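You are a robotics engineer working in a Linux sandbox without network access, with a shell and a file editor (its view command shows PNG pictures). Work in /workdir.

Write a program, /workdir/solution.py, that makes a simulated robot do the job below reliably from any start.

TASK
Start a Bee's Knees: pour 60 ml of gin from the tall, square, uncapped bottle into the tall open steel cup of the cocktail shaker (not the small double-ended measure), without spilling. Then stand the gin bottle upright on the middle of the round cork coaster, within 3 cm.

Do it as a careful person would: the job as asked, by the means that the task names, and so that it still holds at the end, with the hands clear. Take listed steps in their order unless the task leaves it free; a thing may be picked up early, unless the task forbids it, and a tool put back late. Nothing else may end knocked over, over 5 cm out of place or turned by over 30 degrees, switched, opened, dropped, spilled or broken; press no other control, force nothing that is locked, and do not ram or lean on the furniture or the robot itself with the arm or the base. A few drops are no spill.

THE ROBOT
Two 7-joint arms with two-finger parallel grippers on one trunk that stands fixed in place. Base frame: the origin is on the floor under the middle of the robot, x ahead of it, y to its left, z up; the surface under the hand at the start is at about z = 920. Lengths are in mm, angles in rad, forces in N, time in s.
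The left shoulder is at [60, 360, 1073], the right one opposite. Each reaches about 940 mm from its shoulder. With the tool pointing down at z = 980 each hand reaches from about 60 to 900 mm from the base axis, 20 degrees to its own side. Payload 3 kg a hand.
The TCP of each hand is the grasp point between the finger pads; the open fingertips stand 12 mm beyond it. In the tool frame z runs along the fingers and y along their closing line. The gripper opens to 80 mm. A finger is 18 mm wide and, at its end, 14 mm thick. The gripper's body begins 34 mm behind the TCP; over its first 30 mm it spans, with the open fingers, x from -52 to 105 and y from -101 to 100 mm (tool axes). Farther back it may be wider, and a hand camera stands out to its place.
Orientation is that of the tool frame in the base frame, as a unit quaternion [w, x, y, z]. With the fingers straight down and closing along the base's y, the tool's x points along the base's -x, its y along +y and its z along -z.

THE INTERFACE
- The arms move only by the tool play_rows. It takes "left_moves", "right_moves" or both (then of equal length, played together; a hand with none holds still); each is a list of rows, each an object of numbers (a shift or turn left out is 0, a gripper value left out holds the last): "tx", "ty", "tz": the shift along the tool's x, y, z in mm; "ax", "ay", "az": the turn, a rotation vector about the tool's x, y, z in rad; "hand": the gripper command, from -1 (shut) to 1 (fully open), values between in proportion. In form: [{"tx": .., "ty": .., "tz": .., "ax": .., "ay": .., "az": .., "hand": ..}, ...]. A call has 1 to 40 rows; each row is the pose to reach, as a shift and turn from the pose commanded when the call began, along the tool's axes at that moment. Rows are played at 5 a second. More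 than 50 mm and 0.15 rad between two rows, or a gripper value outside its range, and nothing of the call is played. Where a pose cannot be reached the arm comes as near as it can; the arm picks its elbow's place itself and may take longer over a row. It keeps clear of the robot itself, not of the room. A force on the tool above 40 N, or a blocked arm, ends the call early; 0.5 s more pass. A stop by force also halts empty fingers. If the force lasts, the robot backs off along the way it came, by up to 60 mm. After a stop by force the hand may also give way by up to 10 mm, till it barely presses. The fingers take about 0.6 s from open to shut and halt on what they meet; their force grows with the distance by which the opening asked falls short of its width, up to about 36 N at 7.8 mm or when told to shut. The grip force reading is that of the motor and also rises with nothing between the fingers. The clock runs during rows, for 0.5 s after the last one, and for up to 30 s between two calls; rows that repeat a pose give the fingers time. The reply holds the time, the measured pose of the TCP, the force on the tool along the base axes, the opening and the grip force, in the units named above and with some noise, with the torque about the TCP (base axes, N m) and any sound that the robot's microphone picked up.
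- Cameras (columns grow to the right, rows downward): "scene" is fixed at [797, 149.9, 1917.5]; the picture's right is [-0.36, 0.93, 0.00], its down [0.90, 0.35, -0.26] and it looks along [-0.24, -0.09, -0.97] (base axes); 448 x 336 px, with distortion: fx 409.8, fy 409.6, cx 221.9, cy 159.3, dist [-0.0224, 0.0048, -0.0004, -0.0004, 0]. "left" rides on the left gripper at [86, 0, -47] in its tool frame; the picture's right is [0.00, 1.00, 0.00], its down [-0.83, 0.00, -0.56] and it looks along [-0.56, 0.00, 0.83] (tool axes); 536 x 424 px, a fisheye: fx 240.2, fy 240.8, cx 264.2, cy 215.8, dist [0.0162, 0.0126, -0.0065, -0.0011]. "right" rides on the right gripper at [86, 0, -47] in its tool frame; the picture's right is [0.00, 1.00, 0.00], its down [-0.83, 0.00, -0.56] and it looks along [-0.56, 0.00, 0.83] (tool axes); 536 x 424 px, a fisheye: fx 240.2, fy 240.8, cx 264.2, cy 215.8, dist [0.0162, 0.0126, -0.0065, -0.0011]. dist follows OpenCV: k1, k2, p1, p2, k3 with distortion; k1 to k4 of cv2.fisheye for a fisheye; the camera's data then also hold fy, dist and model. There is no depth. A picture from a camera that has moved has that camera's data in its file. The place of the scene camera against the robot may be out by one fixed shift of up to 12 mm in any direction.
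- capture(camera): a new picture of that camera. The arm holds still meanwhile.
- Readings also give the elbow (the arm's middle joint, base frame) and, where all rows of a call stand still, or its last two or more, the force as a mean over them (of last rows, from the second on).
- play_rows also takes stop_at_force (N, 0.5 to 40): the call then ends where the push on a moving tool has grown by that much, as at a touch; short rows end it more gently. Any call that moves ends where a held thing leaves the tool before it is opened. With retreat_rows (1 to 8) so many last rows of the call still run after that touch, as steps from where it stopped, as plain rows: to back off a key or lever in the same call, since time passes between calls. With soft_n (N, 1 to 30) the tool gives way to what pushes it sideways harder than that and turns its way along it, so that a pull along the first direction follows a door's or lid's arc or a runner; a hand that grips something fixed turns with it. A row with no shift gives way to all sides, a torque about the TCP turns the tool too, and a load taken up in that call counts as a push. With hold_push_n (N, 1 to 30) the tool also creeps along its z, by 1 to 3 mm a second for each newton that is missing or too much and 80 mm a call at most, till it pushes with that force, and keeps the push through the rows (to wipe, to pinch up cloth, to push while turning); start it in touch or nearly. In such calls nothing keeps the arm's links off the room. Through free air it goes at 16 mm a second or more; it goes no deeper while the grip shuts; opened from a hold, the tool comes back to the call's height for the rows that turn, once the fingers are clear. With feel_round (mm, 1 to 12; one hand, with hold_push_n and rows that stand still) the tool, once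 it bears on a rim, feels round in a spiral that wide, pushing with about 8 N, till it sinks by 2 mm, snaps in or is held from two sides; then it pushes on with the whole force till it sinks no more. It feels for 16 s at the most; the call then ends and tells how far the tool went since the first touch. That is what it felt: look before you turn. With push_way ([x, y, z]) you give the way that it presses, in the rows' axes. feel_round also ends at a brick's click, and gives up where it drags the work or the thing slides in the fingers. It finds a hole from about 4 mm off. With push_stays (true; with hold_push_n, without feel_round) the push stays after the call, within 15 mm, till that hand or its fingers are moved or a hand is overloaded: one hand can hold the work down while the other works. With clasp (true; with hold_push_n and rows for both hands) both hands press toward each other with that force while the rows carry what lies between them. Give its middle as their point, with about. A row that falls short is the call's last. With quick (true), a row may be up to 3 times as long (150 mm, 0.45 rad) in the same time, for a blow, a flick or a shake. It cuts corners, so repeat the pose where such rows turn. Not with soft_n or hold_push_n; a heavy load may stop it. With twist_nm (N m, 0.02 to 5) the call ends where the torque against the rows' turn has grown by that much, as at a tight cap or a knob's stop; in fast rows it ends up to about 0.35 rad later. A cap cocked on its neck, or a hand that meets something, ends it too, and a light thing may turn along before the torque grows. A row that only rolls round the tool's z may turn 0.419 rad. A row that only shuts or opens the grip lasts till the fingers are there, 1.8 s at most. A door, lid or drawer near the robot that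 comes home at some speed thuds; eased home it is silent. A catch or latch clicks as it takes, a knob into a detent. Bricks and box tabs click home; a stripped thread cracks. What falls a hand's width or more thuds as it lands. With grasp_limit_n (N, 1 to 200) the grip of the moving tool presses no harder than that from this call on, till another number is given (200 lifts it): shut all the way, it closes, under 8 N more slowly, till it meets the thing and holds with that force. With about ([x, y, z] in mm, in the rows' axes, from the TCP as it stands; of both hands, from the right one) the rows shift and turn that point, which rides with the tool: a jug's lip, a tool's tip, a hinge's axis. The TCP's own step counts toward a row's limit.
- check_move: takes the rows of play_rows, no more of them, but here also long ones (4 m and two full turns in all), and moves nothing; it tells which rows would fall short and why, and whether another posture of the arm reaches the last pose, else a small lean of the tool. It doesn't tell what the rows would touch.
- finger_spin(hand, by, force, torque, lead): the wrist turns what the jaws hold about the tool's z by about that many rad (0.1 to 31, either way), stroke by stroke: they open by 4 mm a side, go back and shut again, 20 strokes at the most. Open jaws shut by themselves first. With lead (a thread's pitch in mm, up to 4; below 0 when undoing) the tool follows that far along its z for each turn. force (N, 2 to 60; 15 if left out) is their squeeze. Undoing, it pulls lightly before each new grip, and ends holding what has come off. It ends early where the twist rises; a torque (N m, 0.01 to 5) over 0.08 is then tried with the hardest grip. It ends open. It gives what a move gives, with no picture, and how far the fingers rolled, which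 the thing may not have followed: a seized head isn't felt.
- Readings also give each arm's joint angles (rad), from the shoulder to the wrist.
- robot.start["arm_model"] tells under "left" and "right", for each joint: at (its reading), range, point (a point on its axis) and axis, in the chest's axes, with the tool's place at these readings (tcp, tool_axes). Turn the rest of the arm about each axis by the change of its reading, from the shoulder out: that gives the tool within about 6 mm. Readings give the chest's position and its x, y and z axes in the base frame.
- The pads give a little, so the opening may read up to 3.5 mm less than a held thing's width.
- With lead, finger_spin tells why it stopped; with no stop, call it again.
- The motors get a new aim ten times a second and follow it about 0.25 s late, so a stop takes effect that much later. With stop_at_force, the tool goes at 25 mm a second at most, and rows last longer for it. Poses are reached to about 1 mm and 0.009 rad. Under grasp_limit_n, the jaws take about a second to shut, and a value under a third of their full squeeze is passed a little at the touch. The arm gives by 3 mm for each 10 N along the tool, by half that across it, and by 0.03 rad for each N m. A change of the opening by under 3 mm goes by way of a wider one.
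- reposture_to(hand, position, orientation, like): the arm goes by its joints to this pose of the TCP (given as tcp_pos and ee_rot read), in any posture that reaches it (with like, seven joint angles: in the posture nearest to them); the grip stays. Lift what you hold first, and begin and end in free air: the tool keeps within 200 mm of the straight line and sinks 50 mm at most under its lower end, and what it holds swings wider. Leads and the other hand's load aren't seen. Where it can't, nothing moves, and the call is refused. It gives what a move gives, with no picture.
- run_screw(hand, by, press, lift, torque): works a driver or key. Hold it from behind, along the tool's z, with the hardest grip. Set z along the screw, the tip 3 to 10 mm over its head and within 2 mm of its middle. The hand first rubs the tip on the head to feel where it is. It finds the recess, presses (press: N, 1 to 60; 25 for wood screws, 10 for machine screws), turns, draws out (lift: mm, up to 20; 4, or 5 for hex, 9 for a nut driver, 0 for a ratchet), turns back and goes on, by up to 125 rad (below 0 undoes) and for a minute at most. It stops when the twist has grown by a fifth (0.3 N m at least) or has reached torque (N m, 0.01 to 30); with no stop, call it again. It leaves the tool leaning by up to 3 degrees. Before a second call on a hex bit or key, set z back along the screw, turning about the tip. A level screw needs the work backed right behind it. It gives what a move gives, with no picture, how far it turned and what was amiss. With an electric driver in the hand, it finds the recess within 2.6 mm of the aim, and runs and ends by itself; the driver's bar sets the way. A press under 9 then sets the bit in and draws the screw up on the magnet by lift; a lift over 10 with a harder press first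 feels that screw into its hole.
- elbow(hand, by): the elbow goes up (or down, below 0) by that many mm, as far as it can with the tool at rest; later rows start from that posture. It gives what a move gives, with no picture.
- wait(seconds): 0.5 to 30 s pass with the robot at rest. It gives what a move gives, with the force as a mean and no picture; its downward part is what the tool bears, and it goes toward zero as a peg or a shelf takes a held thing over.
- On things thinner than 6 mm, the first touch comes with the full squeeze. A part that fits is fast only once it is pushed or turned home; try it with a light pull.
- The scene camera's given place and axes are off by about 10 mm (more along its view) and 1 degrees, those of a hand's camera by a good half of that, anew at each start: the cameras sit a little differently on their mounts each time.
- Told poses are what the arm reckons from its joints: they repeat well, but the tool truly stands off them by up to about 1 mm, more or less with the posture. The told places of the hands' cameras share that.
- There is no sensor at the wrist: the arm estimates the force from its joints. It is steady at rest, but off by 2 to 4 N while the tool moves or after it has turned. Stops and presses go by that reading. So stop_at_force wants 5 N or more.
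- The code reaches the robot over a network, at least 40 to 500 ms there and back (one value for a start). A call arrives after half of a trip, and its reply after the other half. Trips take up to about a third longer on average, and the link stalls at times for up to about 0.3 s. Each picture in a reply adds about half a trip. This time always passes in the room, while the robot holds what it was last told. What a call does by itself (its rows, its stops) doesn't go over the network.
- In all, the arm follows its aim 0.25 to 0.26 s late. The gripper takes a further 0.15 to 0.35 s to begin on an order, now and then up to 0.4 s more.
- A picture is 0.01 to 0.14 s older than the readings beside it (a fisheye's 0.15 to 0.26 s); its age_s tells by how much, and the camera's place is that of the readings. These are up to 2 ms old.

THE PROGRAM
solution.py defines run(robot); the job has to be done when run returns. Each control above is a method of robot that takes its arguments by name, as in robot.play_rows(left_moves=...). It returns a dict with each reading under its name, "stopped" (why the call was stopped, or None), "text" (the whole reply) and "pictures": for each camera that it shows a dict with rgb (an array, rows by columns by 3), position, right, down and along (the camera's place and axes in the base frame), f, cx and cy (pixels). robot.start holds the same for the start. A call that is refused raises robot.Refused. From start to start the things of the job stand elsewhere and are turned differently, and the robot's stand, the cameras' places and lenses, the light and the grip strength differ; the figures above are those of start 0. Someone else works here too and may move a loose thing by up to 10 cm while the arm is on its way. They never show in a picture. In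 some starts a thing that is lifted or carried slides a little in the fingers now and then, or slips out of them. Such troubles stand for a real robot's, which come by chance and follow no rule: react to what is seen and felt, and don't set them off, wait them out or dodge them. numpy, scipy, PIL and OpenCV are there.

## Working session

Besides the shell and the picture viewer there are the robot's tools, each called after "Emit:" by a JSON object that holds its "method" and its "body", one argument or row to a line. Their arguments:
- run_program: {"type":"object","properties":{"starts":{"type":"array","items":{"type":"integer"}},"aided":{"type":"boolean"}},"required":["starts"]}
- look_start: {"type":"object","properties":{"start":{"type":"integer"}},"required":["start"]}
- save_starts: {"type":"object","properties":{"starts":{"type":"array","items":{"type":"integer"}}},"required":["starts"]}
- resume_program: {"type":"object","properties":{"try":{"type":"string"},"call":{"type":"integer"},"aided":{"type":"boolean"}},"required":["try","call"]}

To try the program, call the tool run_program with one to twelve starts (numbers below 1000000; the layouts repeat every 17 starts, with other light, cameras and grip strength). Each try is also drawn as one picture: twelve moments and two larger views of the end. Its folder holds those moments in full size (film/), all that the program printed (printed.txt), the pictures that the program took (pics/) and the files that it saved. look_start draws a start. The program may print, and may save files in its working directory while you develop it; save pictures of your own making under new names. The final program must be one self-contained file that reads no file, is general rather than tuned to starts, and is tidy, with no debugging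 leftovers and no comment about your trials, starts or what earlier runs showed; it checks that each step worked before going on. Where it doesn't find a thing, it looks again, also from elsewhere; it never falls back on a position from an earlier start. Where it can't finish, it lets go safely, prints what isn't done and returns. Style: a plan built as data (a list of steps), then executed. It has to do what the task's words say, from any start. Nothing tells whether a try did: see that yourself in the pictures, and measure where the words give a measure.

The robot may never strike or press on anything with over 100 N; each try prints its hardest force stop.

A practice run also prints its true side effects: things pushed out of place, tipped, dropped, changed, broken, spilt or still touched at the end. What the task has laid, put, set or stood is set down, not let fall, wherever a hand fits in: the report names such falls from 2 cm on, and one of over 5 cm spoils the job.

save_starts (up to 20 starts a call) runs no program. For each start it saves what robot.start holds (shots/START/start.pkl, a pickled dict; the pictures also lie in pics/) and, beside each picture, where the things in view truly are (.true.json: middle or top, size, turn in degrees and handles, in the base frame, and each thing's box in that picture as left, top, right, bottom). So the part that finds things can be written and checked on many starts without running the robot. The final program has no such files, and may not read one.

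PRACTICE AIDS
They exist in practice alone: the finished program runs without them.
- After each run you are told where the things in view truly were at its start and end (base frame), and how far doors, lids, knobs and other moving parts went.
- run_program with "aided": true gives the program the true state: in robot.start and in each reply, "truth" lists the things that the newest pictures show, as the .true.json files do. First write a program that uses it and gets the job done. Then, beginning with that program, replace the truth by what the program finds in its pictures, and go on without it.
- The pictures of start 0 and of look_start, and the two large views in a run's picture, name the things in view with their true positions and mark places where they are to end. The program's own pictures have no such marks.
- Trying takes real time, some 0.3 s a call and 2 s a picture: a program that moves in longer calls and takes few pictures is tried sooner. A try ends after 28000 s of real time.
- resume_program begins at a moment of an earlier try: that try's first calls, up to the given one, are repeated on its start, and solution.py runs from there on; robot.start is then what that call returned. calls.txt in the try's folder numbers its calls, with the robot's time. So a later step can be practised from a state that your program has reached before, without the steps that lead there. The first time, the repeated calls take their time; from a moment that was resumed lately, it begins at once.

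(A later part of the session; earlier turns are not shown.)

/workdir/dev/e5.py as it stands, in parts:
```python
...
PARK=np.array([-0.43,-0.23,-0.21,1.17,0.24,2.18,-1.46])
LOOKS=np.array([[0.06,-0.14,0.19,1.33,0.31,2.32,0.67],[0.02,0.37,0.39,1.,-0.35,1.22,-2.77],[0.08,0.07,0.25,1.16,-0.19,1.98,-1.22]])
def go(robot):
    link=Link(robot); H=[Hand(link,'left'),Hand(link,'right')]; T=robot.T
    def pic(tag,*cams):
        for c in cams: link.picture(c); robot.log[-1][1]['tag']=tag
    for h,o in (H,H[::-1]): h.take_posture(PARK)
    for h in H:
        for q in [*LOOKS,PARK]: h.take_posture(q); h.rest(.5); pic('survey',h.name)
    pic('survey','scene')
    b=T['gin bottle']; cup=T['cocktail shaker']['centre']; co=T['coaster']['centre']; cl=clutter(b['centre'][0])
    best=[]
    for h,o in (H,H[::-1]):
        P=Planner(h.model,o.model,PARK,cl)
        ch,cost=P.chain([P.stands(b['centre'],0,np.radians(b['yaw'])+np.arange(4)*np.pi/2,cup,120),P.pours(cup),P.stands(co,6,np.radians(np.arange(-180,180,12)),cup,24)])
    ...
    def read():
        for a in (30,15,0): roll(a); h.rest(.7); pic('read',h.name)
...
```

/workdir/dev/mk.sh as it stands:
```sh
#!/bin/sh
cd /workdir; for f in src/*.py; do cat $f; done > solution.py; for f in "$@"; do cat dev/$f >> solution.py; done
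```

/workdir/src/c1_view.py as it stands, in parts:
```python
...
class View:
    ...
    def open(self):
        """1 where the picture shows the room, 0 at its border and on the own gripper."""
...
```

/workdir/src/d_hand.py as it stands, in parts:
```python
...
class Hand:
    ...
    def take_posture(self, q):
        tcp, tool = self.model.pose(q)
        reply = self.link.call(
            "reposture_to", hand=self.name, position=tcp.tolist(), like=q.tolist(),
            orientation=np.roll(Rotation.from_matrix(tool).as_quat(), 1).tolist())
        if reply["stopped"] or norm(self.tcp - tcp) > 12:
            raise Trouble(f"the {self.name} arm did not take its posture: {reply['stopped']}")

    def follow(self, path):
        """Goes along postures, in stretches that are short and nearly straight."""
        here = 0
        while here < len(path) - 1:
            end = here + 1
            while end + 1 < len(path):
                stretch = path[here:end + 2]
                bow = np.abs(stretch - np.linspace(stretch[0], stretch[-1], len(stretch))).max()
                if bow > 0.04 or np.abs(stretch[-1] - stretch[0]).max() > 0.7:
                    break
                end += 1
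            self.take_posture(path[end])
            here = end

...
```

Emit:
{"method": "run_program", "body": {
  "starts": [34,35,36,37,38,39,40,41,42,43,44,45],
  "aided": true
}}

```text
start 34: the program crashed; ended at 13 s after 6 calls; force stops 0; side effects: none; picture: runs/007_start34/film.png
truly, at the start (base frame, mm): gin bottle middle [808.0, 172.0, 1072.0], turned 30.0 degrees; cocktail shaker middle [654.0, 225.0, 995.0], turned -29.0 degrees; coaster middle [714.0, -38.0, 923.0], turned 74.0 degrees; jigger middle [565.0, 385.0, 978.0], turned -90.0 degrees; cocktail glass middle [506.0, -106.0, 979.0], turned -90.0 degrees; coupe glass middle [435.0, -205.0, 979.0], turned -90.0 degrees; cocktail strainer middle [425.0, 530.0, 925.0], turned 110.0 degrees
truly, at the end (base frame, mm): gin bottle middle [808.0, 172.0, 1072.0], turned 30.0 degrees; cocktail shaker middle [654.0, 225.0, 995.0], turned -29.0 degrees; coaster middle [714.0, -38.0, 923.0], turned 74.0 degrees
Traceback (most recent call last):
  File "solution.py", line 622, in call
    reply = getattr(self.robot, control)(**arguments)
  File "solution.py", line 728, in f
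    r=getattr(s._r,n)(**kw); s.note(n,kw,r); return r
Refused: it found no way there; nothing moved

The above exception was the direct cause of the following exception:

Traceback (most recent call last):
  File "solution.py", line 734, in run
    try: go(robot)
         ~~^^^^^^^
  File "solution.py", line 744, in go
    for q in [*LOOKS,PARK]: h.take_posture(q); h.rest(.5); pic('survey',h.name)
                            ~~~~~~~~~~~~~~^^^
  File "solution.py", line 685, in take_posture
    reply = self.link.call(
  File "solution.py", line 624, in call
    raise Trouble(f"{control} was refused: {refusal}") from refusal
<run_path>.Trouble: reposture_to was refused: it found no way there; nothing moved

start 35: the program crashed; ended at 12 s after 6 calls; force stops 0; side effects: none; picture: runs/007_start35/film.png
truly, at the start (base frame, mm): gin bottle middle [368.0, -12.0, 1072.0], turned -17.0 degrees; cocktail shaker middle [314.0, -133.0, 995.0], turned -142.0 degrees; coaster middle [479.0, 136.0, 923.0], turned -116.0 degrees; shaker lid middle [547.0, -260.0, 956.0], turned 90.0 degrees; ice cube middle [543.0, -400.0, 986.0], turned 129.0 degrees; ice cube middle [518.0, -416.0, 986.0], turned 55.0 degrees; ice cube middle [542.0, -432.0, 986.0], turned 157.0 degrees; ice cube middle [584.0, -434.0, 984.0], turned -175.0 degrees
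truly, at the end (base frame, mm): gin bottle middle [368.0, -12.0, 1072.0], turned -17.0 degrees; cocktail shaker middle [314.0, -133.0, 995.0], turned -142.0 degrees; coaster middle [479.0, 136.0, 923.0], turned -116.0 degrees
Traceback (most recent call last):
  File "solution.py", line 622, in call
    reply = getattr(self.robot, control)(**arguments)
  File "solution.py", line 728, in f
    r=getattr(s._r,n)(**kw); s.note(n,kw,r); return r
Refused: it found no way there; nothing moved

The above exception was the direct cause of the following exception:

Traceback (most recent call last):
  File "solution.py", line 734, in run
    try: go(robot)
         ~~^^^^^^^
  File "solution.py", line 744, in go
    for q in [*LOOKS,PARK]: h.take_posture(q); h.rest(.5); pic('survey',h.name)
                            ~~~~~~~~~~~~~~^^^
  File "solution.py", line 685, in take_posture
    reply = self.link.call(
  File "solution.py", line 624, in call
    raise Trouble(f"{control} was refused: {refusal}") from refusal
<run_path>.Trouble: reposture_to was refused: it found no way there; nothing moved

start 36: the program crashed; ended at 13 s after 6 calls; force stops 0; side effects: none; picture: runs/007_start36/film.png
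truly, at the start (base frame, mm): gin bottle middle [674.0, -171.0, 1072.0], turned -143.0 degrees; cocktail shaker middle [823.0, 151.0, 995.0], turned -171.0 degrees; coaster middle [932.0, -249.0, 923.0], turned -101.0 degrees; coupe glass middle [435.0, -305.0, 979.0], turned -90.0 degrees; cocktail glass middle [506.0, -206.0, 979.0], turned -90.0 degrees; lemon middle [561.0, -445.0, 951.0]; lemon middle [584.0, -494.0, 953.0]; lemon dish middle [570.0, -470.0, 939.0], turned -90.0 degrees; gin bottle cap middle [730.0, -410.0, 929.0], turned -90.0 degrees; lemon twist middle [376.0, -467.0, 932.0], turned -90.0 degrees; lemon twist middle [360.0, -452.0, 932.0], turned -90.0 degrees; garnish dish middle [375.0, -460.0, 929.0], turned -90.0 degrees; lemon twist middle [344.0, -464.0, 932.0], turned -79.0 degrees; jigger middle [565.0, 285.0, 978.0], turned -90.0 degrees
truly, at the end (base frame, mm): gin bottle middle [674.0, -171.0, 1072.0], turned -143.0 degrees; cocktail shaker middle [823.0, 151.0, 995.0], turned -171.0 degrees; coaster middle [932.0, -249.0, 923.0], turned -101.0 degrees
Traceback (most recent call last):
  File "solution.py", line 622, in call
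    reply = getattr(self.robot, control)(**arguments)
  File "solution.py", line 728, in f
    r=getattr(s._r,n)(**kw); s.note(n,kw,r); return r
Refused: it found no way there; nothing moved

The above exception was the direct cause of the following exception:

Traceback (most recent call last):
  File "solution.py", line 734, in run
    try: go(robot)
         ~~^^^^^^^
  File "solution.py", line 744, in go
    for q in [*LOOKS,PARK]: h.take_posture(q); h.rest(.5); pic('survey',h.name)
                            ~~~~~~~~~~~~~~^^^
  File "solution.py", line 685, in take_posture
    reply = self.link.call(
  File "solution.py", line 624, in call
    raise Trouble(f"{control} was refused: {refusal}") from refusal
<run_path>.Trouble: reposture_to was refused: it found no way there; nothing moved

start 37: the program crashed; ended at 11 s after 6 calls; force stops 0; side effects: none; picture: runs/007_start37/film.png
truly, at the start (base frame, mm): gin bottle middle [736.0, -45.0, 1072.0], turned 2.0 degrees; cocktail shaker middle [445.0, -168.0, 995.0], turned 89.0 degrees; coaster middle [524.0, 165.0, 923.0], turned -164.0 degrees; shaker lid middle [697.0, -410.0, 956.0], turned 90.0 degrees
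truly, at the end (base frame, mm): gin bottle middle [736.0, -45.0, 1072.0], turned 2.0 degrees; cocktail shaker middle [445.0, -168.0, 995.0], turned 89.0 degrees; coaster middle [524.0, 165.0, 923.0], turned -164.0 degrees
Traceback (most recent call last):
  File "solution.py", line 622, in call
    reply = getattr(self.robot, control)(**arguments)
  File "solution.py", line 728, in f
    r=getattr(s._r,n)(**kw); s.note(n,kw,r); return r
Refused: it found no way there; nothing moved

The above exception was the direct cause of the following exception:

Traceback (most recent call last):
  File "solution.py", line 734, in run
    try: go(robot)
         ~~^^^^^^^
  File "solution.py", line 744, in go
    for q in [*LOOKS,PARK]: h.take_posture(q); h.rest(.5); pic('survey',h.name)
                            ~~~~~~~~~~~~~~^^^
  File "solution.py", line 685, in take_posture
    reply = self.link.call(
  File "solution.py", line 624, in call
    raise Trouble(f"{control} was refused: {refusal}") from refusal
<run_path>.Trouble: reposture_to was refused: it found no way there; nothing moved

start 38: the program crashed; ended at 12 s after 6 calls; force stops 0; side effects: none; picture: runs/007_start38/film.png
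truly, at the start (base frame, mm): gin bottle middle [631.0, -184.0, 1072.0], turned 101.0 degrees; cocktail shaker middle [463.0, -323.0, 995.0], turned -4.0 degrees; coaster middle [355.0, 318.0, 923.0], turned -142.0 degrees; ice cube middle [643.0, -500.0, 986.0], turned 129.0 degrees; ice cube middle [618.0, -516.0, 986.0], turned 55.0 degrees; shaker lid middle [647.0, -360.0, 956.0], turned 90.0 degrees; ice cube middle [642.0, -532.0, 986.0], turned 157.0 degrees; ice cube middle [684.0, -534.0, 984.0], turned -175.0 degrees; ice cube middle [672.0, -518.0, 961.0], turned -59.0 degrees; ice cube middle [656.0, -579.0, 986.0], turned -92.0 degrees; ice cube middle [611.0, -552.0, 961.0], turned -93.0 degrees; ice cube middle [705.0, -518.0, 962.0], turned -87.0 degrees; ice cube middle [636.0, -561.0, 961.0], turned -7.0 degrees; ice cube middle [663.0, -553.0, 961.0], turned -102.0 degrees; ice cube middle [690.0, -566.0, 976.0], turned -130.0 degrees; jigger middle [785.0, -385.0, 978.0], turned 90.0 degrees
truly, at the end (base frame, mm): gin bottle middle [631.0, -184.0, 1072.0], turned 101.0 degrees; cocktail shaker middle [463.0, -323.0, 995.0], turned -4.0 degrees; coaster middle [355.0, 318.0, 923.0], turned -142.0 degrees
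Traceback (most recent call last):
  File "solution.py", line 622, in call
    reply = getattr(self.robot, control)(**arguments)
  File "solution.py", line 728, in f
    r=getattr(s._r,n)(**kw); s.note(n,kw,r); return r
Refused: it found no way there; nothing moved

The above exception was the direct cause of the following exception:

Traceback (most recent call last):
  File "solution.py", line 734, in run
    try: go(robot)
         ~~^^^^^^^
  File "solution.py", line 744, in go
    for q in [*LOOKS,PARK]: h.take_posture(q); h.rest(.5); pic('survey',h.name)
                            ~~~~~~~~~~~~~~^^^
  File "solution.py", line 685, in take_posture
    reply = self.link.call(
  File "solution.py", line 624, in call
    raise Trouble(f"{control} was refused: {refusal}") from refusal
<run_path>.Trouble: reposture_to was refused: it found no way there; nothing moved

start 39: the program crashed; ended at 13 s after 6 calls; force stops 0; side effects: none; picture: runs/007_start39/film.png
truly, at the start (base frame, mm): gin bottle middle [787.0, 106.0, 1072.0], turned -29.0 degrees; cocktail shaker middle [524.0, 97.0, 995.0], turned -176.0 degrees; coaster middle [679.0, -97.0, 923.0], turned 157.0 degrees; jigger middle [515.0, 285.0, 978.0], turned -90.0 degrees; cocktail glass middle [456.0, -206.0, 979.0], turned -90.0 degrees; shaker lid middle [653.0, 260.0, 956.0], turned -90.0 degrees; coupe glass middle [385.0, -305.0, 979.0], turned -90.0 degrees
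truly, at the end (base frame, mm): gin bottle middle [787.0, 106.0, 1072.0], turned -29.0 degrees; cocktail shaker middle [524.0, 97.0, 995.0], turned -176.0 degrees; coaster middle [679.0, -97.0, 923.0], turned 157.0 degrees
Traceback (most recent call last):
  File "solution.py", line 622, in call
    reply = getattr(self.robot, control)(**arguments)
  File "solution.py", line 728, in f
    r=getattr(s._r,n)(**kw); s.note(n,kw,r); return r
Refused: it found no way there; nothing moved

The above exception was the direct cause of the following exception:

Traceback (most recent call last):
  File "solution.py", line 734, in run
    try: go(robot)
         ~~^^^^^^^
  File "solution.py", line 744, in go
    for q in [*LOOKS,PARK]: h.take_posture(q); h.rest(.5); pic('survey',h.name)
                            ~~~~~~~~~~~~~~^^^
  File "solution.py", line 685, in take_posture
    reply = self.link.call(
  File "solution.py", line 624, in call
    raise Trouble(f"{control} was refused: {refusal}") from refusal
<run_path>.Trouble: reposture_to was refused: it found no way there; nothing moved

start 40: the program crashed; ended at 14 s after 6 calls; force stops 0; side effects: none; picture: runs/007_start40/film.png
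truly, at the start (base frame, mm): gin bottle middle [407.0, -65.0, 1072.0], turned 111.0 degrees; cocktail shaker middle [872.0, 201.0, 995.0], turned -9.0 degrees; coaster middle [873.0, -207.0, 923.0], turned 159.0 degrees; jigger middle [515.0, 285.0, 978.0], turned -90.0 degrees; cocktail glass middle [456.0, -206.0, 979.0], turned -90.0 degrees; coupe glass middle [385.0, -305.0, 979.0], turned -90.0 degrees; shaker lid middle [653.0, 260.0, 956.0], turned -90.0 degrees
truly, at the end (base frame, mm): gin bottle middle [407.0, -65.0, 1072.0], turned 111.0 degrees; cocktail shaker middle [872.0, 201.0, 995.0], turned -9.0 degrees; coaster middle [873.0, -207.0, 923.0], turned 159.0 degrees
Traceback (most recent call last):
  File "solution.py", line 622, in call
    reply = getattr(self.robot, control)(**arguments)
  File "solution.py", line 728, in f
    r=getattr(s._r,n)(**kw); s.note(n,kw,r); return r
Refused: it found no way there; nothing moved

The above exception was the direct cause of the following exception:

Traceback (most recent call last):
  File "solution.py", line 734, in run
    try: go(robot)
         ~~^^^^^^^
  File "solution.py", line 744, in go
    for q in [*LOOKS,PARK]: h.take_posture(q); h.rest(.5); pic('survey',h.name)
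                            ~~~~~~~~~~~~~~^^^
  File "solution.py", line 685, in take_posture
    reply = self.link.call(
  File "solution.py", line 624, in call
    raise Trouble(f"{control} was refused: {refusal}") from refusal
<run_path>.Trouble: reposture_to was refused: it found no way there; nothing moved

start 41: the program crashed; ended at 11 s after 6 calls; force stops 0; side effects: none; picture: runs/007_start41/film.png
truly, at the start (base frame, mm): gin bottle middle [515.0, 93.0, 1072.0], turned -30.0 degrees; cocktail shaker middle [823.0, 147.0, 995.0], turned 158.0 degrees; coaster middle [892.0, -90.0, 923.0], turned -90.0 degrees; cocktail glass middle [506.0, -206.0, 979.0], turned -90.0 degrees; jigger middle [565.0, 285.0, 978.0], turned -90.0 degrees; coupe glass middle [435.0, -305.0, 979.0], turned -90.0 degrees; ice cube middle [707.0, 400.0, 986.0], turned -51.0 degrees; ice cube middle [667.0, 434.0, 984.0], turned 5.0 degrees; ice cube middle [708.0, 432.0, 986.0], turned -23.0 degrees; ice cube middle [645.0, 418.0, 962.0], turned 93.0 degrees; ice cube middle [732.0, 416.0, 986.0], turned -125.0 degrees; ice cube middle [660.0, 466.0, 976.0], turned 50.0 degrees; ice cube middle [678.0, 417.0, 961.0], turned 121.0 degrees; ice cube middle [629.0, 451.0, 962.0], turned -159.0 degrees; ice cube middle [698.0, 397.0, 961.0], turned -167.0 degrees; shaker lid middle [703.0, 260.0, 956.0], turned -90.0 degrees
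truly, at the end (base frame, mm): gin bottle middle [515.0, 93.0, 1072.0], turned -30.0 degrees; cocktail shaker middle [823.0, 147.0, 995.0], turned 158.0 degrees; coaster middle [892.0, -90.0, 923.0], turned -90.0 degrees
Traceback (most recent call last):
  File "solution.py", line 622, in call
    reply = getattr(self.robot, control)(**arguments)
  File "solution.py", line 728, in f
    r=getattr(s._r,n)(**kw); s.note(n,kw,r); return r
Refused: it found no way there; nothing moved

The above exception was the direct cause of the following exception:

Traceback (most recent call last):
  File "solution.py", line 734, in run
    try: go(robot)
         ~~^^^^^^^
  File "solution.py", line 744, in go
    for q in [*LOOKS,PARK]: h.take_posture(q); h.rest(.5); pic('survey',h.name)
                            ~~~~~~~~~~~~~~^^^
  File "solution.py", line 685, in take_posture
    reply = self.link.call(
  File "solution.py", line 624, in call
    raise Trouble(f"{control} was refused: {refusal}") from refusal
<run_path>.Trouble: reposture_to was refused: it found no way there; nothing moved

start 42: the program crashed; ended at 12 s after 6 calls; force stops 0; side effects: none; picture: runs/007_start42/film.png
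truly, at the start (base frame, mm): gin bottle middle [837.0, -160.0, 1072.0], turned 149.0 degrees; cocktail shaker middle [671.0, -201.0, 995.0], turned 31.0 degrees; coaster middle [600.0, 251.0, 923.0], turned -131.0 degrees
truly, at the end (base frame, mm): gin bottle middle [837.0, -160.0, 1072.0], turned 149.0 degrees; cocktail shaker middle [671.0, -201.0, 995.0], turned 31.0 degrees; coaster middle [600.0, 251.0, 923.0], turned -131.0 degrees
Traceback (most recent call last):
  File "solution.py", line 622, in call
    reply = getattr(self.robot, control)(**arguments)
  File "solution.py", line 728, in f
    r=getattr(s._r,n)(**kw); s.note(n,kw,r); return r
Refused: it found no way there; nothing moved

The above exception was the direct cause of the following exception:

Traceback (most recent call last):
  File "solution.py", line 734, in run
    try: go(robot)
         ~~^^^^^^^
  File "solution.py", line 744, in go
    for q in [*LOOKS,PARK]: h.take_posture(q); h.rest(.5); pic('survey',h.name)
                            ~~~~~~~~~~~~~~^^^
  File "solution.py", line 685, in take_posture
    reply = self.link.call(
  File "solution.py", line 624, in call
    raise Trouble(f"{control} was refused: {refusal}") from refusal
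<run_path>.Trouble: reposture_to was refused: it found no way there; nothing moved

start 43: the program crashed; ended at 14 s after 6 calls; force stops 0; side effects: none; picture: runs/007_start43/film.png
truly, at the start (base frame, mm): gin bottle middle [820.0, -67.0, 1072.0], turned -44.0 degrees; cocktail shaker middle [728.0, 58.0, 995.0], turned 99.0 degrees; coaster middle [856.0, -265.0, 923.0], turned -50.0 degrees; coupe glass middle [435.0, -255.0, 979.0], turned -90.0 degrees; cocktail glass middle [506.0, -156.0, 979.0], turned -90.0 degrees; lemon middle [562.0, -395.0, 951.0]; lemon middle [585.0, -444.0, 953.0]; lemon twist middle [360.0, -402.0, 932.0], turned -90.0 degrees; lemon dish middle [570.0, -420.0, 939.0], turned -90.0 degrees; lemon twist middle [376.0, -417.0, 932.0], turned -90.0 degrees; garnish dish middle [375.0, -410.0, 929.0], turned -90.0 degrees; lemon twist middle [344.0, -414.0, 932.0], turned -79.0 degrees
truly, at the end (base frame, mm): gin bottle middle [820.0, -67.0, 1072.0], turned -44.0 degrees; cocktail shaker middle [728.0, 58.0, 995.0], turned 99.0 degrees; coaster middle [856.0, -265.0, 923.0], turned -50.0 degrees
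Traceback (most recent call last):
  File "solution.py", line 622, in call
    reply = getattr(self.robot, control)(**arguments)
  File "solution.py", line 728, in f
    r=getattr(s._r,n)(**kw); s.note(n,kw,r); return r
Refused: it found no way there; nothing moved

The above exception was the direct cause of the following exception:

Traceback (most recent call last):
  File "solution.py", line 734, in run
    try: go(robot)
         ~~^^^^^^^
  File "solution.py", line 744, in go
    for q in [*LOOKS,PARK]: h.take_posture(q); h.rest(.5); pic('survey',h.name)
                            ~~~~~~~~~~~~~~^^^
  File "solution.py", line 685, in take_posture
    reply = self.link.call(
  File "solution.py", line 624, in call
    raise Trouble(f"{control} was refused: {refusal}") from refusal
<run_path>.Trouble: reposture_to was refused: it found no way there; nothing moved

start 44: the program crashed; ended at 11 s after 6 calls; force stops 0; side effects: none; picture: runs/007_start44/film.png
truly, at the start (base frame, mm): gin bottle middle [518.0, -24.0, 1072.0], turned -104.0 degrees; cocktail shaker middle [976.0, 237.0, 995.0], turned -173.0 degrees; coaster middle [746.0, -190.0, 923.0], turned -63.0 degrees; jigger middle [615.0, 285.0, 978.0], turned -90.0 degrees; cocktail glass middle [556.0, -206.0, 979.0], turned -90.0 degrees; coupe glass middle [485.0, -305.0, 979.0], turned -90.0 degrees; cocktail strainer middle [475.0, 430.0, 925.0], turned 110.0 degrees
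truly, at the end (base frame, mm): gin bottle middle [518.0, -24.0, 1072.0], turned -104.0 degrees; cocktail shaker middle [976.0, 237.0, 995.0], turned -173.0 degrees; coaster middle [746.0, -190.0, 923.0], turned -63.0 degrees
Traceback (most recent call last):
  File "solution.py", line 622, in call
    reply = getattr(self.robot, control)(**arguments)
  File "solution.py", line 728, in f
    r=getattr(s._r,n)(**kw); s.note(n,kw,r); return r
Refused: it found no way there; nothing moved

The above exception was the direct cause of the following exception:

Traceback (most recent call last):
  File "solution.py", line 734, in run
    try: go(robot)
         ~~^^^^^^^
  File "solution.py", line 744, in go
    for q in [*LOOKS,PARK]: h.take_posture(q); h.rest(.5); pic('survey',h.name)
                            ~~~~~~~~~~~~~~^^^
  File "solution.py", line 685, in take_posture
    reply = self.link.call(
  File "solution.py", line 624, in call
    raise Trouble(f"{control} was refused: {refusal}") from refusal
<run_path>.Trouble: reposture_to was refused: it found no way there; nothing moved

start 45: the program crashed; ended at 12 s after 6 calls; force stops 0; side effects: none; picture: runs/007_start45/film.png
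truly, at the start (base frame, mm): gin bottle middle [519.0, 36.0, 1072.0], turned 173.0 degrees; cocktail shaker middle [777.0, 143.0, 995.0], turned -101.0 degrees; coaster middle [805.0, -136.0, 923.0], turned -10.0 degrees; ice cube middle [657.0, 400.0, 986.0], turned -51.0 degrees; cocktail glass middle [456.0, -206.0, 979.0], turned -90.0 degrees; ice cube middle [616.0, 434.0, 984.0], turned 5.0 degrees; ice cube middle [658.0, 432.0, 986.0], turned -23.0 degrees; ice cube middle [682.0, 416.0, 986.0], turned -125.0 degrees; ice cube middle [644.0, 479.0, 986.0], turned 88.0 degrees; ice cube middle [648.0, 397.0, 961.0], turned -167.0 degrees; ice cube middle [610.0, 466.0, 976.0], turned 50.0 degrees; ice cube middle [595.0, 418.0, 962.0], turned 93.0 degrees; ice cube middle [628.0, 418.0, 961.0], turned 121.0 degrees; jigger middle [515.0, 285.0, 978.0], turned -90.0 degrees; coupe glass middle [385.0, -305.0, 979.0], turned -90.0 degrees; ice cube middle [659.0, 435.0, 961.0], turned -18.0 degrees
truly, at the end (base frame, mm): gin bottle middle [519.0, 36.0, 1072.0], turned 173.0 degrees; cocktail shaker middle [777.0, 143.0, 995.0], turned -101.0 degrees; coaster middle [805.0, -136.0, 923.0], turned -10.0 degrees
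Traceback (most recent call last):
  File "solution.py", line 622, in call
    reply = getattr(self.robot, control)(**arguments)
  File "solution.py", line 728, in f
    r=getattr(s._r,n)(**kw); s.note(n,kw,r); return r
Refused: it found no way there; nothing moved

The above exception was the direct cause of the following exception:

Traceback (most recent call last):
  File "solution.py", line 734, in run
    try: go(robot)
         ~~^^^^^^^
  File "solution.py", line 744, in go
    for q in [*LOOKS,PARK]: h.take_posture(q); h.rest(.5); pic('survey',h.name)
                            ~~~~~~~~~~~~~~^^^
  File "solution.py", line 685, in take_posture
    reply = self.link.call(
  File "solution.py", line 624, in call
    raise Trouble(f"{control} was refused: {refusal}") from refusal
<run_path>.Trouble: reposture_to was refused: it found no way there; nothing moved
```

```bash
cd /workdir && rm -rf runs/007_* && python - <<'E'
s=open('dev/e5.py').read()
s=s.replace("for h,o in (H,H[::-1]): h.take_posture(PARK)","for h in H: h.follow(np.linspace(h.q,PARK,40))")
s=s.replace("for q in [*LOOKS,PARK]: h.take_posture(q);","for q in [*LOOKS[[0,2,1]],PARK]: h.follow(np.linspace(h.q,q,40));")
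s=s.replace("    try: go(robot)\n","    try: go(robot)\n    except Trouble as e: print('TROUBLE',e)\n")
open('dev/e5.py','w').write(s)
s=open('src/d_hand.py').read()
s=s.replace("max() > 0.7:","max() > 1.0:")
open('src/d_hand.py','w').write(s)
E
dev/mk.sh shim.py e5.py && python -c "import solution"
```

```text
(no output)
```

Emit:
{"method": "run_program", "body": {
  "starts": [35],
  "aided": true
}}

```text
start 35: the program ran to its end; ended at 171 s after 134 calls; force stops 0; side effects: none; picture: runs/008_start35/film.png
truly, at the start (base frame, mm): gin bottle middle [368.0, -12.0, 1072.0], turned -17.0 degrees; cocktail shaker middle [314.0, -133.0, 995.0], turned -142.0 degrees; coaster middle [479.0, 136.0, 923.0], turned -116.0 degrees; shaker lid middle [547.0, -260.0, 956.0], turned 90.0 degrees; ice cube middle [543.0, -400.0, 986.0], turned 129.0 degrees; ice cube middle [518.0, -416.0, 986.0], turned 55.0 degrees; ice cube middle [542.0, -432.0, 986.0], turned 157.0 degrees; ice cube middle [584.0, -434.0, 984.0], turned -175.0 degrees
truly, at the end (base frame, mm): gin bottle middle [478.0, 136.0, 1078.0], turned 6.0 degrees; cocktail shaker middle [314.0, -133.0, 995.0], turned -142.0 degrees; coaster middle [479.0, 136.0, 923.0], turned -116.0 degrees; cocktail glass middle [744.0, 206.0, 979.0], turned 90.0 degrees; lemon middle [688.0, 445.0, 951.0]; middle bar drawer middle [353.0, 100.0, 771.0], slid to 0.0 (shut 0.0, open 320.0); lemon dish middle [680.0, 470.0, 939.0], turned 90.0 degrees; lemon middle [665.0, 494.0, 953.0]; coupe glass middle [815.0, 305.0, 979.0], turned 90.0 degrees; lemon reamer middle [555.0, 625.0, 951.0], turned -90.0 degrees
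truly, parts that move: middle bar drawer slides from 0 (shut) to 320 (open) mm: 0 at the start, 0 to 0 on the way, 0 at the end
left face 270 roll 1.0
load 13.8 74.9 34.1
```

Emit:
{"method": "run_program", "body": {
  "starts": [34,36,37,38,39,40,41,42,43,44,45,46],
  "aided": true
}}

```text
start 34: the program ran to its end; ended at 66 s after 40 calls; force stops 0; side effects: none; picture: runs/009_start34/film.png
truly, at the start (base frame, mm): gin bottle middle [808.0, 172.0, 1072.0], turned 30.0 degrees; cocktail shaker middle [654.0, 225.0, 995.0], turned -29.0 degrees; coaster middle [714.0, -38.0, 923.0], turned 74.0 degrees; jigger middle [565.0, 385.0, 978.0], turned -90.0 degrees; cocktail glass middle [506.0, -106.0, 979.0], turned -90.0 degrees; coupe glass middle [435.0, -205.0, 979.0], turned -90.0 degrees; cocktail strainer middle [425.0, 530.0, 925.0], turned 110.0 degrees
truly, at the end (base frame, mm): gin bottle middle [808.0, 172.0, 1072.0], turned 30.0 degrees; cocktail shaker middle [654.0, 225.0, 995.0], turned -29.0 degrees; coaster middle [714.0, -38.0, 923.0], turned 74.0 degrees
truly, parts that move: empty swing-top bottle stopper turns from 0 (shut) to 180 (open) degrees: -0 at the start, -0 to -0 on the way, -0 at the end
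no plan

start 36: the program ran to its end; ended at 94 s after 56 calls; force stops 0; side effects: gin bottle is still touched; picture: runs/009_start36/film.png
truly, at the start (base frame, mm): gin bottle middle [674.0, -171.0, 1072.0], turned -143.0 degrees; cocktail shaker middle [823.0, 151.0, 995.0], turned -171.0 degrees; coaster middle [932.0, -249.0, 923.0], turned -101.0 degrees; coupe glass middle [435.0, -305.0, 979.0], turned -90.0 degrees; cocktail glass middle [506.0, -206.0, 979.0], turned -90.0 degrees; lemon middle [561.0, -445.0, 951.0]; lemon middle [584.0, -494.0, 953.0]; lemon dish middle [570.0, -470.0, 939.0], turned -90.0 degrees; gin bottle cap middle [730.0, -410.0, 929.0], turned -90.0 degrees; lemon twist middle [376.0, -467.0, 932.0], turned -90.0 degrees; lemon twist middle [360.0, -452.0, 932.0], turned -90.0 degrees; garnish dish middle [375.0, -460.0, 929.0], turned -90.0 degrees; lemon twist middle [344.0, -464.0, 932.0], turned -79.0 degrees; jigger middle [565.0, 285.0, 978.0], turned -90.0 degrees
truly, at the end (base frame, mm): gin bottle middle [675.0, -170.0, 1080.0], turned -143.0 degrees; cocktail shaker middle [823.0, 151.0, 995.0], turned -171.0 degrees; coaster middle [932.0, -249.0, 923.0], turned -101.0 degrees; cocktail glass middle [506.0, -206.0, 979.0], turned -90.0 degrees; coupe glass middle [435.0, -305.0, 979.0], turned -90.0 degrees; gin bottle cap middle [730.0, -410.0, 929.0], turned -90.0 degrees; lemon middle [561.0, -445.0, 951.0]; lemon dish middle [570.0, -470.0, 939.0], turned -90.0 degrees; lemon middle [584.0, -494.0, 953.0]; middle bar drawer middle [897.0, -100.0, 771.0], slid to 0.0 (shut 0.0, open 320.0)
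truly, parts that move: middle bar drawer slides from 0 (shut) to 320 (open) mm: 0 at the start, 0 to 0 on the way, 0 at the end
right face 90 roll -1.0
load 15.8 74.8 29.4
SLIP [-24.185  -0.756   8.432]

start 37: the program ran to its end; ended at 69 s after 55 calls; force stops 0; side effects: gin bottle is still touched; picture: runs/009_start37/film.png
truly, at the start (base frame, mm): gin bottle middle [736.0, -45.0, 1072.0], turned 2.0 degrees; cocktail shaker middle [445.0, -168.0, 995.0], turned 89.0 degrees; coaster middle [524.0, 165.0, 923.0], turned -164.0 degrees; shaker lid middle [697.0, -410.0, 956.0], turned 90.0 degrees
truly, at the end (base frame, mm): gin bottle middle [736.0, -45.0, 1072.0], turned 2.0 degrees; cocktail shaker middle [445.0, -168.0, 995.0], turned 89.0 degrees; coaster middle [524.0, 165.0, 923.0], turned -164.0 degrees; cocktail glass middle [894.0, 56.0, 979.0], turned 90.0 degrees; coupe glass middle [965.0, 155.0, 979.0], turned 90.0 degrees; gin bottle cap middle [670.0, 260.0, 929.0], turned 90.0 degrees; shaker lid middle [697.0, -410.0, 956.0], turned 90.0 degrees; lemon middle [838.0, 295.0, 951.0]; middle bar drawer middle [503.0, -50.0, 771.0], slid to 0.0 (shut 0.0, open 320.0); jigger middle [835.0, -435.0, 978.0], turned 90.0 degrees; lemon dish middle [830.0, 320.0, 939.0], turned 90.0 degrees; lemon middle [815.0, 344.0, 953.0]
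truly, parts that move: empty swing-top bottle stopper turns from 0 (shut) to 180 (open) degrees: -0 at the start, -0 to -0 on the way, -0 at the end; empty swing-top bottle bail turns from 0 (shut) to 170 (open) degrees: -0 at the start, -0 to -0 on the way, -0 at the end; middle bar drawer slides from 0 (shut) to 320 (open) mm: 0 at the start, 0 to 0 on the way, 0 at the end
right face 90 roll -1.0
load 4.4 74.7 21.7
SLIP [-34.208   0.08    8.468]

start 38: the program ran to its end; ended at 145 s after 102 calls; force stops 0; side effects: gin bottle is still touched; picture: runs/009_start38/film.png
truly, at the start (base frame, mm): gin bottle middle [631.0, -184.0, 1072.0], turned 101.0 degrees; cocktail shaker middle [463.0, -323.0, 995.0], turned -4.0 degrees; coaster middle [355.0, 318.0, 923.0], turned -142.0 degrees; ice cube middle [643.0, -500.0, 986.0], turned 129.0 degrees; ice cube middle [618.0, -516.0, 986.0], turned 55.0 degrees; shaker lid middle [647.0, -360.0, 956.0], turned 90.0 degrees; ice cube middle [642.0, -532.0, 986.0], turned 157.0 degrees; ice cube middle [684.0, -534.0, 984.0], turned -175.0 degrees; ice cube middle [672.0, -518.0, 961.0], turned -59.0 degrees; ice cube middle [656.0, -579.0, 986.0], turned -92.0 degrees; ice cube middle [611.0, -552.0, 961.0], turned -93.0 degrees; ice cube middle [705.0, -518.0, 962.0], turned -87.0 degrees; ice cube middle [636.0, -561.0, 961.0], turned -7.0 degrees; ice cube middle [663.0, -553.0, 961.0], turned -102.0 degrees; ice cube middle [690.0, -566.0, 976.0], turned -130.0 degrees; jigger middle [785.0, -385.0, 978.0], turned 90.0 degrees
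truly, at the end (base frame, mm): gin bottle middle [582.0, -218.0, 1188.0], turned 132.0 degrees; cocktail shaker middle [463.0, -323.0, 995.0], turned -4.0 degrees; coaster middle [355.0, 318.0, 923.0], turned -142.0 degrees; shaker lid middle [647.0, -360.0, 956.0], turned 90.0 degrees; jigger middle [785.0, -385.0, 978.0], turned 90.0 degrees; ice cube middle [643.0, -500.0, 986.0], turned 129.0 degrees; ice cube middle [618.0, -516.0, 986.0], turned 55.0 degrees; ice cube middle [642.0, -532.0, 986.0], turned 157.0 degrees; ice cube middle [672.0, -518.0, 961.0], turned -59.0 degrees; ice cube middle [684.0, -534.0, 984.0], turned -175.0 degrees; ice cube middle [705.0, -518.0, 962.0], turned -87.0 degrees; ice cube middle [611.0, -552.0, 961.0], turned -93.0 degrees
truly, parts that move: empty swing-top bottle stopper turns from 0 (shut) to 180 (open) degrees: -0 at the start, -0 to -0 on the way, -0 at the end; empty swing-top bottle bail turns from 0 (shut) to 170 (open) degrees: -0 at the start, -0 to -0 on the way, -0 at the end; middle bar drawer slides from 0 (shut) to 320 (open) mm: 0 at the start, 0 to 0 on the way, 0 at the end
right face 180 roll 1.0
load 14.7 74.8 27.4
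SLID [-26.53   -6.385   8.969]
TROUBLE the right hand did not arrive: out of reach

start 39: the program ran to its end; ended at 201 s after 135 calls; force stops 0; side effects: none; picture: runs/009_start39/film.png
truly, at the start (base frame, mm): gin bottle middle [787.0, 106.0, 1072.0], turned -29.0 degrees; cocktail shaker middle [524.0, 97.0, 995.0], turned -176.0 degrees; coaster middle [679.0, -97.0, 923.0], turned 157.0 degrees; jigger middle [515.0, 285.0, 978.0], turned -90.0 degrees; cocktail glass middle [456.0, -206.0, 979.0], turned -90.0 degrees; shaker lid middle [653.0, 260.0, 956.0], turned -90.0 degrees; coupe glass middle [385.0, -305.0, 979.0], turned -90.0 degrees
truly, at the end (base frame, mm): gin bottle middle [679.0, -96.0, 1078.0], turned -18.0 degrees; cocktail shaker middle [524.0, 97.0, 995.0], turned -176.0 degrees; coaster middle [679.0, -97.0, 923.0], turned 157.0 degrees; cocktail glass middle [456.0, -206.0, 979.0], turned -90.0 degrees; gin bottle cap middle [680.0, -410.0, 929.0], turned -90.0 degrees; coupe glass middle [385.0, -305.0, 979.0], turned -90.0 degrees; lemon middle [511.0, -445.0, 951.0]; lemon dish middle [520.0, -470.0, 939.0], turned -90.0 degrees; lemon middle [534.0, -494.0, 953.0]; middle bar drawer middle [847.0, -100.0, 771.0], slid to 0.0 (shut 0.0, open 320.0); shaker lid middle [653.0, 260.0, 956.0], turned -90.0 degrees
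truly, parts that move: middle bar drawer slides from 0 (shut) to 320 (open) mm: 0 at the start, 0 to 0 on the way, 0 at the end
right face 90 roll -1.0
load 12.0 74.7 34.0

start 40: the program ran to its end; ended at 143 s after 88 calls; force stops 0; side effects: gin bottle is still touched; picture: runs/009_start40/film.png
truly, at the start (base frame, mm): gin bottle middle [407.0, -65.0, 1072.0], turned 111.0 degrees; cocktail shaker middle [872.0, 201.0, 995.0], turned -9.0 degrees; coaster middle [873.0, -207.0, 923.0], turned 159.0 degrees; jigger middle [515.0, 285.0, 978.0], turned -90.0 degrees; cocktail glass middle [456.0, -206.0, 979.0], turned -90.0 degrees; coupe glass middle [385.0, -305.0, 979.0], turned -90.0 degrees; shaker lid middle [653.0, 260.0, 956.0], turned -90.0 degrees
truly, at the end (base frame, mm): gin bottle middle [805.0, 42.0, 1073.0], turned 155.0 degrees; cocktail shaker middle [872.0, 201.0, 995.0], turned -9.0 degrees; coaster middle [873.0, -207.0, 923.0], turned 159.0 degrees; shaker lid middle [653.0, 260.0, 956.0], turned -90.0 degrees; ice cube middle [657.0, 400.0, 986.0], turned -51.0 degrees; jigger middle [515.0, 285.0, 978.0], turned -90.0 degrees; ice cube middle [682.0, 416.0, 986.0], turned -125.0 degrees; ice cube middle [648.0, 397.0, 961.0], turned -167.0 degrees; ice cube middle [658.0, 432.0, 986.0], turned -23.0 degrees; ice cube middle [628.0, 417.0, 961.0], turned 121.0 degrees; ice cube middle [689.0, 452.0, 961.0], turned 87.0 degrees; ice cube middle [617.0, 434.0, 984.0], turned 5.0 degrees; ice cube middle [595.0, 418.0, 962.0], turned 93.0 degrees; cocktail glass middle [456.0, -206.0, 979.0], turned -90.0 degrees
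right face 180 roll -1.0
load 10.7 74.9 24.1
TROUBLE the right arm did not take its posture: None

start 41: the program ran to its end; ended at 102 s after 79 calls; force stops 0; side effects: gin bottle is still touched; picture: runs/009_start41/film.png
truly, at the start (base frame, mm): gin bottle middle [515.0, 93.0, 1072.0], turned -30.0 degrees; cocktail shaker middle [823.0, 147.0, 995.0], turned 158.0 degrees; coaster middle [892.0, -90.0, 923.0], turned -90.0 degrees; cocktail glass middle [506.0, -206.0, 979.0], turned -90.0 degrees; jigger middle [565.0, 285.0, 978.0], turned -90.0 degrees; coupe glass middle [435.0, -305.0, 979.0], turned -90.0 degrees; ice cube middle [707.0, 400.0, 986.0], turned -51.0 degrees; ice cube middle [667.0, 434.0, 984.0], turned 5.0 degrees; ice cube middle [708.0, 432.0, 986.0], turned -23.0 degrees; ice cube middle [645.0, 418.0, 962.0], turned 93.0 degrees; ice cube middle [732.0, 416.0, 986.0], turned -125.0 degrees; ice cube middle [660.0, 466.0, 976.0], turned 50.0 degrees; ice cube middle [678.0, 417.0, 961.0], turned 121.0 degrees; ice cube middle [629.0, 451.0, 962.0], turned -159.0 degrees; ice cube middle [698.0, 397.0, 961.0], turned -167.0 degrees; shaker lid middle [703.0, 260.0, 956.0], turned -90.0 degrees
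truly, at the end (base frame, mm): gin bottle middle [701.0, -47.0, 1216.0], turned -23.0 degrees; cocktail shaker middle [823.0, 147.0, 995.0], turned 158.0 degrees; coaster middle [892.0, -90.0, 923.0], turned -90.0 degrees; cocktail glass middle [506.0, -206.0, 979.0], turned -90.0 degrees; shaker lid middle [703.0, 260.0, 956.0], turned -90.0 degrees
right face 0 roll -1.0
load 14.4 74.8 32.9
SLID [-23.132   4.299   8.606]
TROUBLE the right hand did not arrive: out of reach

start 42: the program ran to its end; ended at 57 s after 39 calls; force stops 0; side effects: none; picture: runs/009_start42/film.png
truly, at the start (base frame, mm): gin bottle middle [837.0, -160.0, 1072.0], turned 149.0 degrees; cocktail shaker middle [671.0, -201.0, 995.0], turned 31.0 degrees; coaster middle [600.0, 251.0, 923.0], turned -131.0 degrees
truly, at the end (base frame, mm): gin bottle middle [837.0, -160.0, 1072.0], turned 149.0 degrees; cocktail shaker middle [671.0, -201.0, 995.0], turned 31.0 degrees; coaster middle [600.0, 251.0, 923.0], turned -131.0 degrees
no plan

start 43: the program ran to its end; ended at 204 s after 135 calls; force stops 0; side effects: none; picture: runs/009_start43/film.png
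truly, at the start (base frame, mm): gin bottle middle [820.0, -67.0, 1072.0], turned -44.0 degrees; cocktail shaker middle [728.0, 58.0, 995.0], turned 99.0 degrees; coaster middle [856.0, -265.0, 923.0], turned -50.0 degrees; coupe glass middle [435.0, -255.0, 979.0], turned -90.0 degrees; cocktail glass middle [506.0, -156.0, 979.0], turned -90.0 degrees; lemon middle [562.0, -395.0, 951.0]; lemon middle [585.0, -444.0, 953.0]; lemon twist middle [360.0, -402.0, 932.0], turned -90.0 degrees; lemon dish middle [570.0, -420.0, 939.0], turned -90.0 degrees; lemon twist middle [376.0, -417.0, 932.0], turned -90.0 degrees; garnish dish middle [375.0, -410.0, 929.0], turned -90.0 degrees; lemon twist middle [344.0, -414.0, 932.0], turned -79.0 degrees
truly, at the end (base frame, mm): gin bottle middle [856.0, -266.0, 1078.0], turned -54.0 degrees; cocktail shaker middle [728.0, 58.0, 995.0], turned 99.0 degrees; coaster middle [856.0, -265.0, 923.0], turned -50.0 degrees; lemon middle [562.0, -395.0, 951.0]; lemon middle [585.0, -444.0, 953.0]; lemon dish middle [570.0, -420.0, 939.0], turned -90.0 degrees; lemon reamer middle [695.0, -575.0, 951.0], turned 90.0 degrees; cocktail glass middle [506.0, -156.0, 979.0], turned -90.0 degrees; coupe glass middle [435.0, -255.0, 979.0], turned -90.0 degrees
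right face 90 roll -1.0
load 13.1 74.8 32.3

start 44: the program ran to its end; ended at 52 s after 40 calls; force stops 0; side effects: none; picture: runs/009_start44/film.png
truly, at the start (base frame, mm): gin bottle middle [518.0, -24.0, 1072.0], turned -104.0 degrees; cocktail shaker middle [976.0, 237.0, 995.0], turned -173.0 degrees; coaster middle [746.0, -190.0, 923.0], turned -63.0 degrees; jigger middle [615.0, 285.0, 978.0], turned -90.0 degrees; cocktail glass middle [556.0, -206.0, 979.0], turned -90.0 degrees; coupe glass middle [485.0, -305.0, 979.0], turned -90.0 degrees; cocktail strainer middle [475.0, 430.0, 925.0], turned 110.0 degrees
truly, at the end (base frame, mm): gin bottle middle [518.0, -24.0, 1072.0], turned -104.0 degrees; cocktail shaker middle [976.0, 237.0, 995.0], turned -173.0 degrees; coaster middle [746.0, -190.0, 923.0], turned -63.0 degrees
left face 90 roll -1.0
TROUBLE reposture_to was refused: it found no way there; nothing moved

start 45: the program ran to its end; ended at 85 s after 56 calls; force stops 0; side effects: gin bottle is still touched; picture: runs/009_start45/film.png
truly, at the start (base frame, mm): gin bottle middle [519.0, 36.0, 1072.0], turned 173.0 degrees; cocktail shaker middle [777.0, 143.0, 995.0], turned -101.0 degrees; coaster middle [805.0, -136.0, 923.0], turned -10.0 degrees; ice cube middle [657.0, 400.0, 986.0], turned -51.0 degrees; cocktail glass middle [456.0, -206.0, 979.0], turned -90.0 degrees; ice cube middle [616.0, 434.0, 984.0], turned 5.0 degrees; ice cube middle [658.0, 432.0, 986.0], turned -23.0 degrees; ice cube middle [682.0, 416.0, 986.0], turned -125.0 degrees; ice cube middle [644.0, 479.0, 986.0], turned 88.0 degrees; ice cube middle [648.0, 397.0, 961.0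], turned -167.0 degrees; ice cube middle [610.0, 466.0, 976.0], turned 50.0 degrees; ice cube middle [595.0, 418.0, 962.0], turned 93.0 degrees; ice cube middle [628.0, 418.0, 961.0], turned 121.0 degrees; jigger middle [515.0, 285.0, 978.0], turned -90.0 degrees; coupe glass middle [385.0, -305.0, 979.0], turned -90.0 degrees; ice cube middle [659.0, 435.0, 961.0], turned -18.0 degrees
truly, at the end (base frame, mm): gin bottle middle [517.0, 36.0, 1080.0], turned 173.0 degrees; cocktail shaker middle [777.0, 143.0, 995.0], turned -101.0 degrees; coaster middle [805.0, -136.0, 923.0], turned -10.0 degrees; cocktail glass middle [456.0, -206.0, 979.0], turned -90.0 degrees; jigger middle [515.0, 285.0, 978.0], turned -90.0 degrees; shaker lid middle [653.0, 260.0, 956.0], turned -90.0 degrees; coupe glass middle [385.0, -305.0, 979.0], turned -90.0 degrees; ice cube middle [657.0, 400.0, 986.0], turned -51.0 degrees; ice cube middle [648.0, 397.0, 961.0], turned -167.0 degrees; ice cube middle [595.0, 418.0, 962.0], turned 93.0 degrees; cocktail strainer middle [375.0, 430.0, 925.0], turned 110.0 degrees; ice cube middle [606.0, 407.0, 936.0], turned 73.0 degrees; ice cube middle [628.0, 418.0, 961.0], turned 121.0 degrees; ice cube middle [616.0, 434.0, 984.0], turned 5.0 degrees; ice cube middle [682.0, 416.0, 986.0], turned -125.0 degrees; ice cube middle [658.0, 432.0, 986.0], turned -23.0 degrees
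right face 180 roll -1.0
load 16.0 74.6 45.1
SLIP [-24.368   0.539   6.916]

start 46: the program ran to its end; ended at 92 s after 66 calls; force stops 1, the hardest at 40 N; side effects: gin bottle is still touched; picture: runs/009_start46/film.png
truly, at the start (base frame, mm): gin bottle middle [477.0, -62.0, 1072.0], turned -117.0 degrees; cocktail shaker middle [760.0, -31.0, 995.0], turned 80.0 degrees; coaster middle [927.0, -101.0, 923.0], turned 166.0 degrees; coupe glass middle [435.0, -305.0, 979.0], turned -90.0 degrees; cocktail glass middle [506.0, -206.0, 979.0], turned -90.0 degrees; lemon middle [562.0, -445.0, 951.0]; jigger middle [565.0, 285.0, 978.0], turned -90.0 degrees; lemon middle [585.0, -494.0, 953.0]; lemon dish middle [570.0, -470.0, 939.0], turned -90.0 degrees
truly, at the end (base frame, mm): gin bottle middle [249.0, -223.0, 1214.0], turned 119.0 degrees; cocktail shaker middle [760.0, -31.0, 995.0], turned 80.0 degrees; coaster middle [927.0, -101.0, 923.0], turned 166.0 degrees; coupe glass middle [435.0, -305.0, 979.0], turned -90.0 degrees; cocktail glass middle [506.0, -206.0, 979.0], turned -90.0 degrees; garnish dish middle [375.0, -460.0, 929.0], turned -90.0 degrees
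right face 90 roll -1.0
load 13.4 74.8 29.5
TROUBLE the right arm did not take its posture: stopped (right hand): the force on the tool passed its limit at 40 N (the readings are from after the stop); the commanded pose is now the measured one
```

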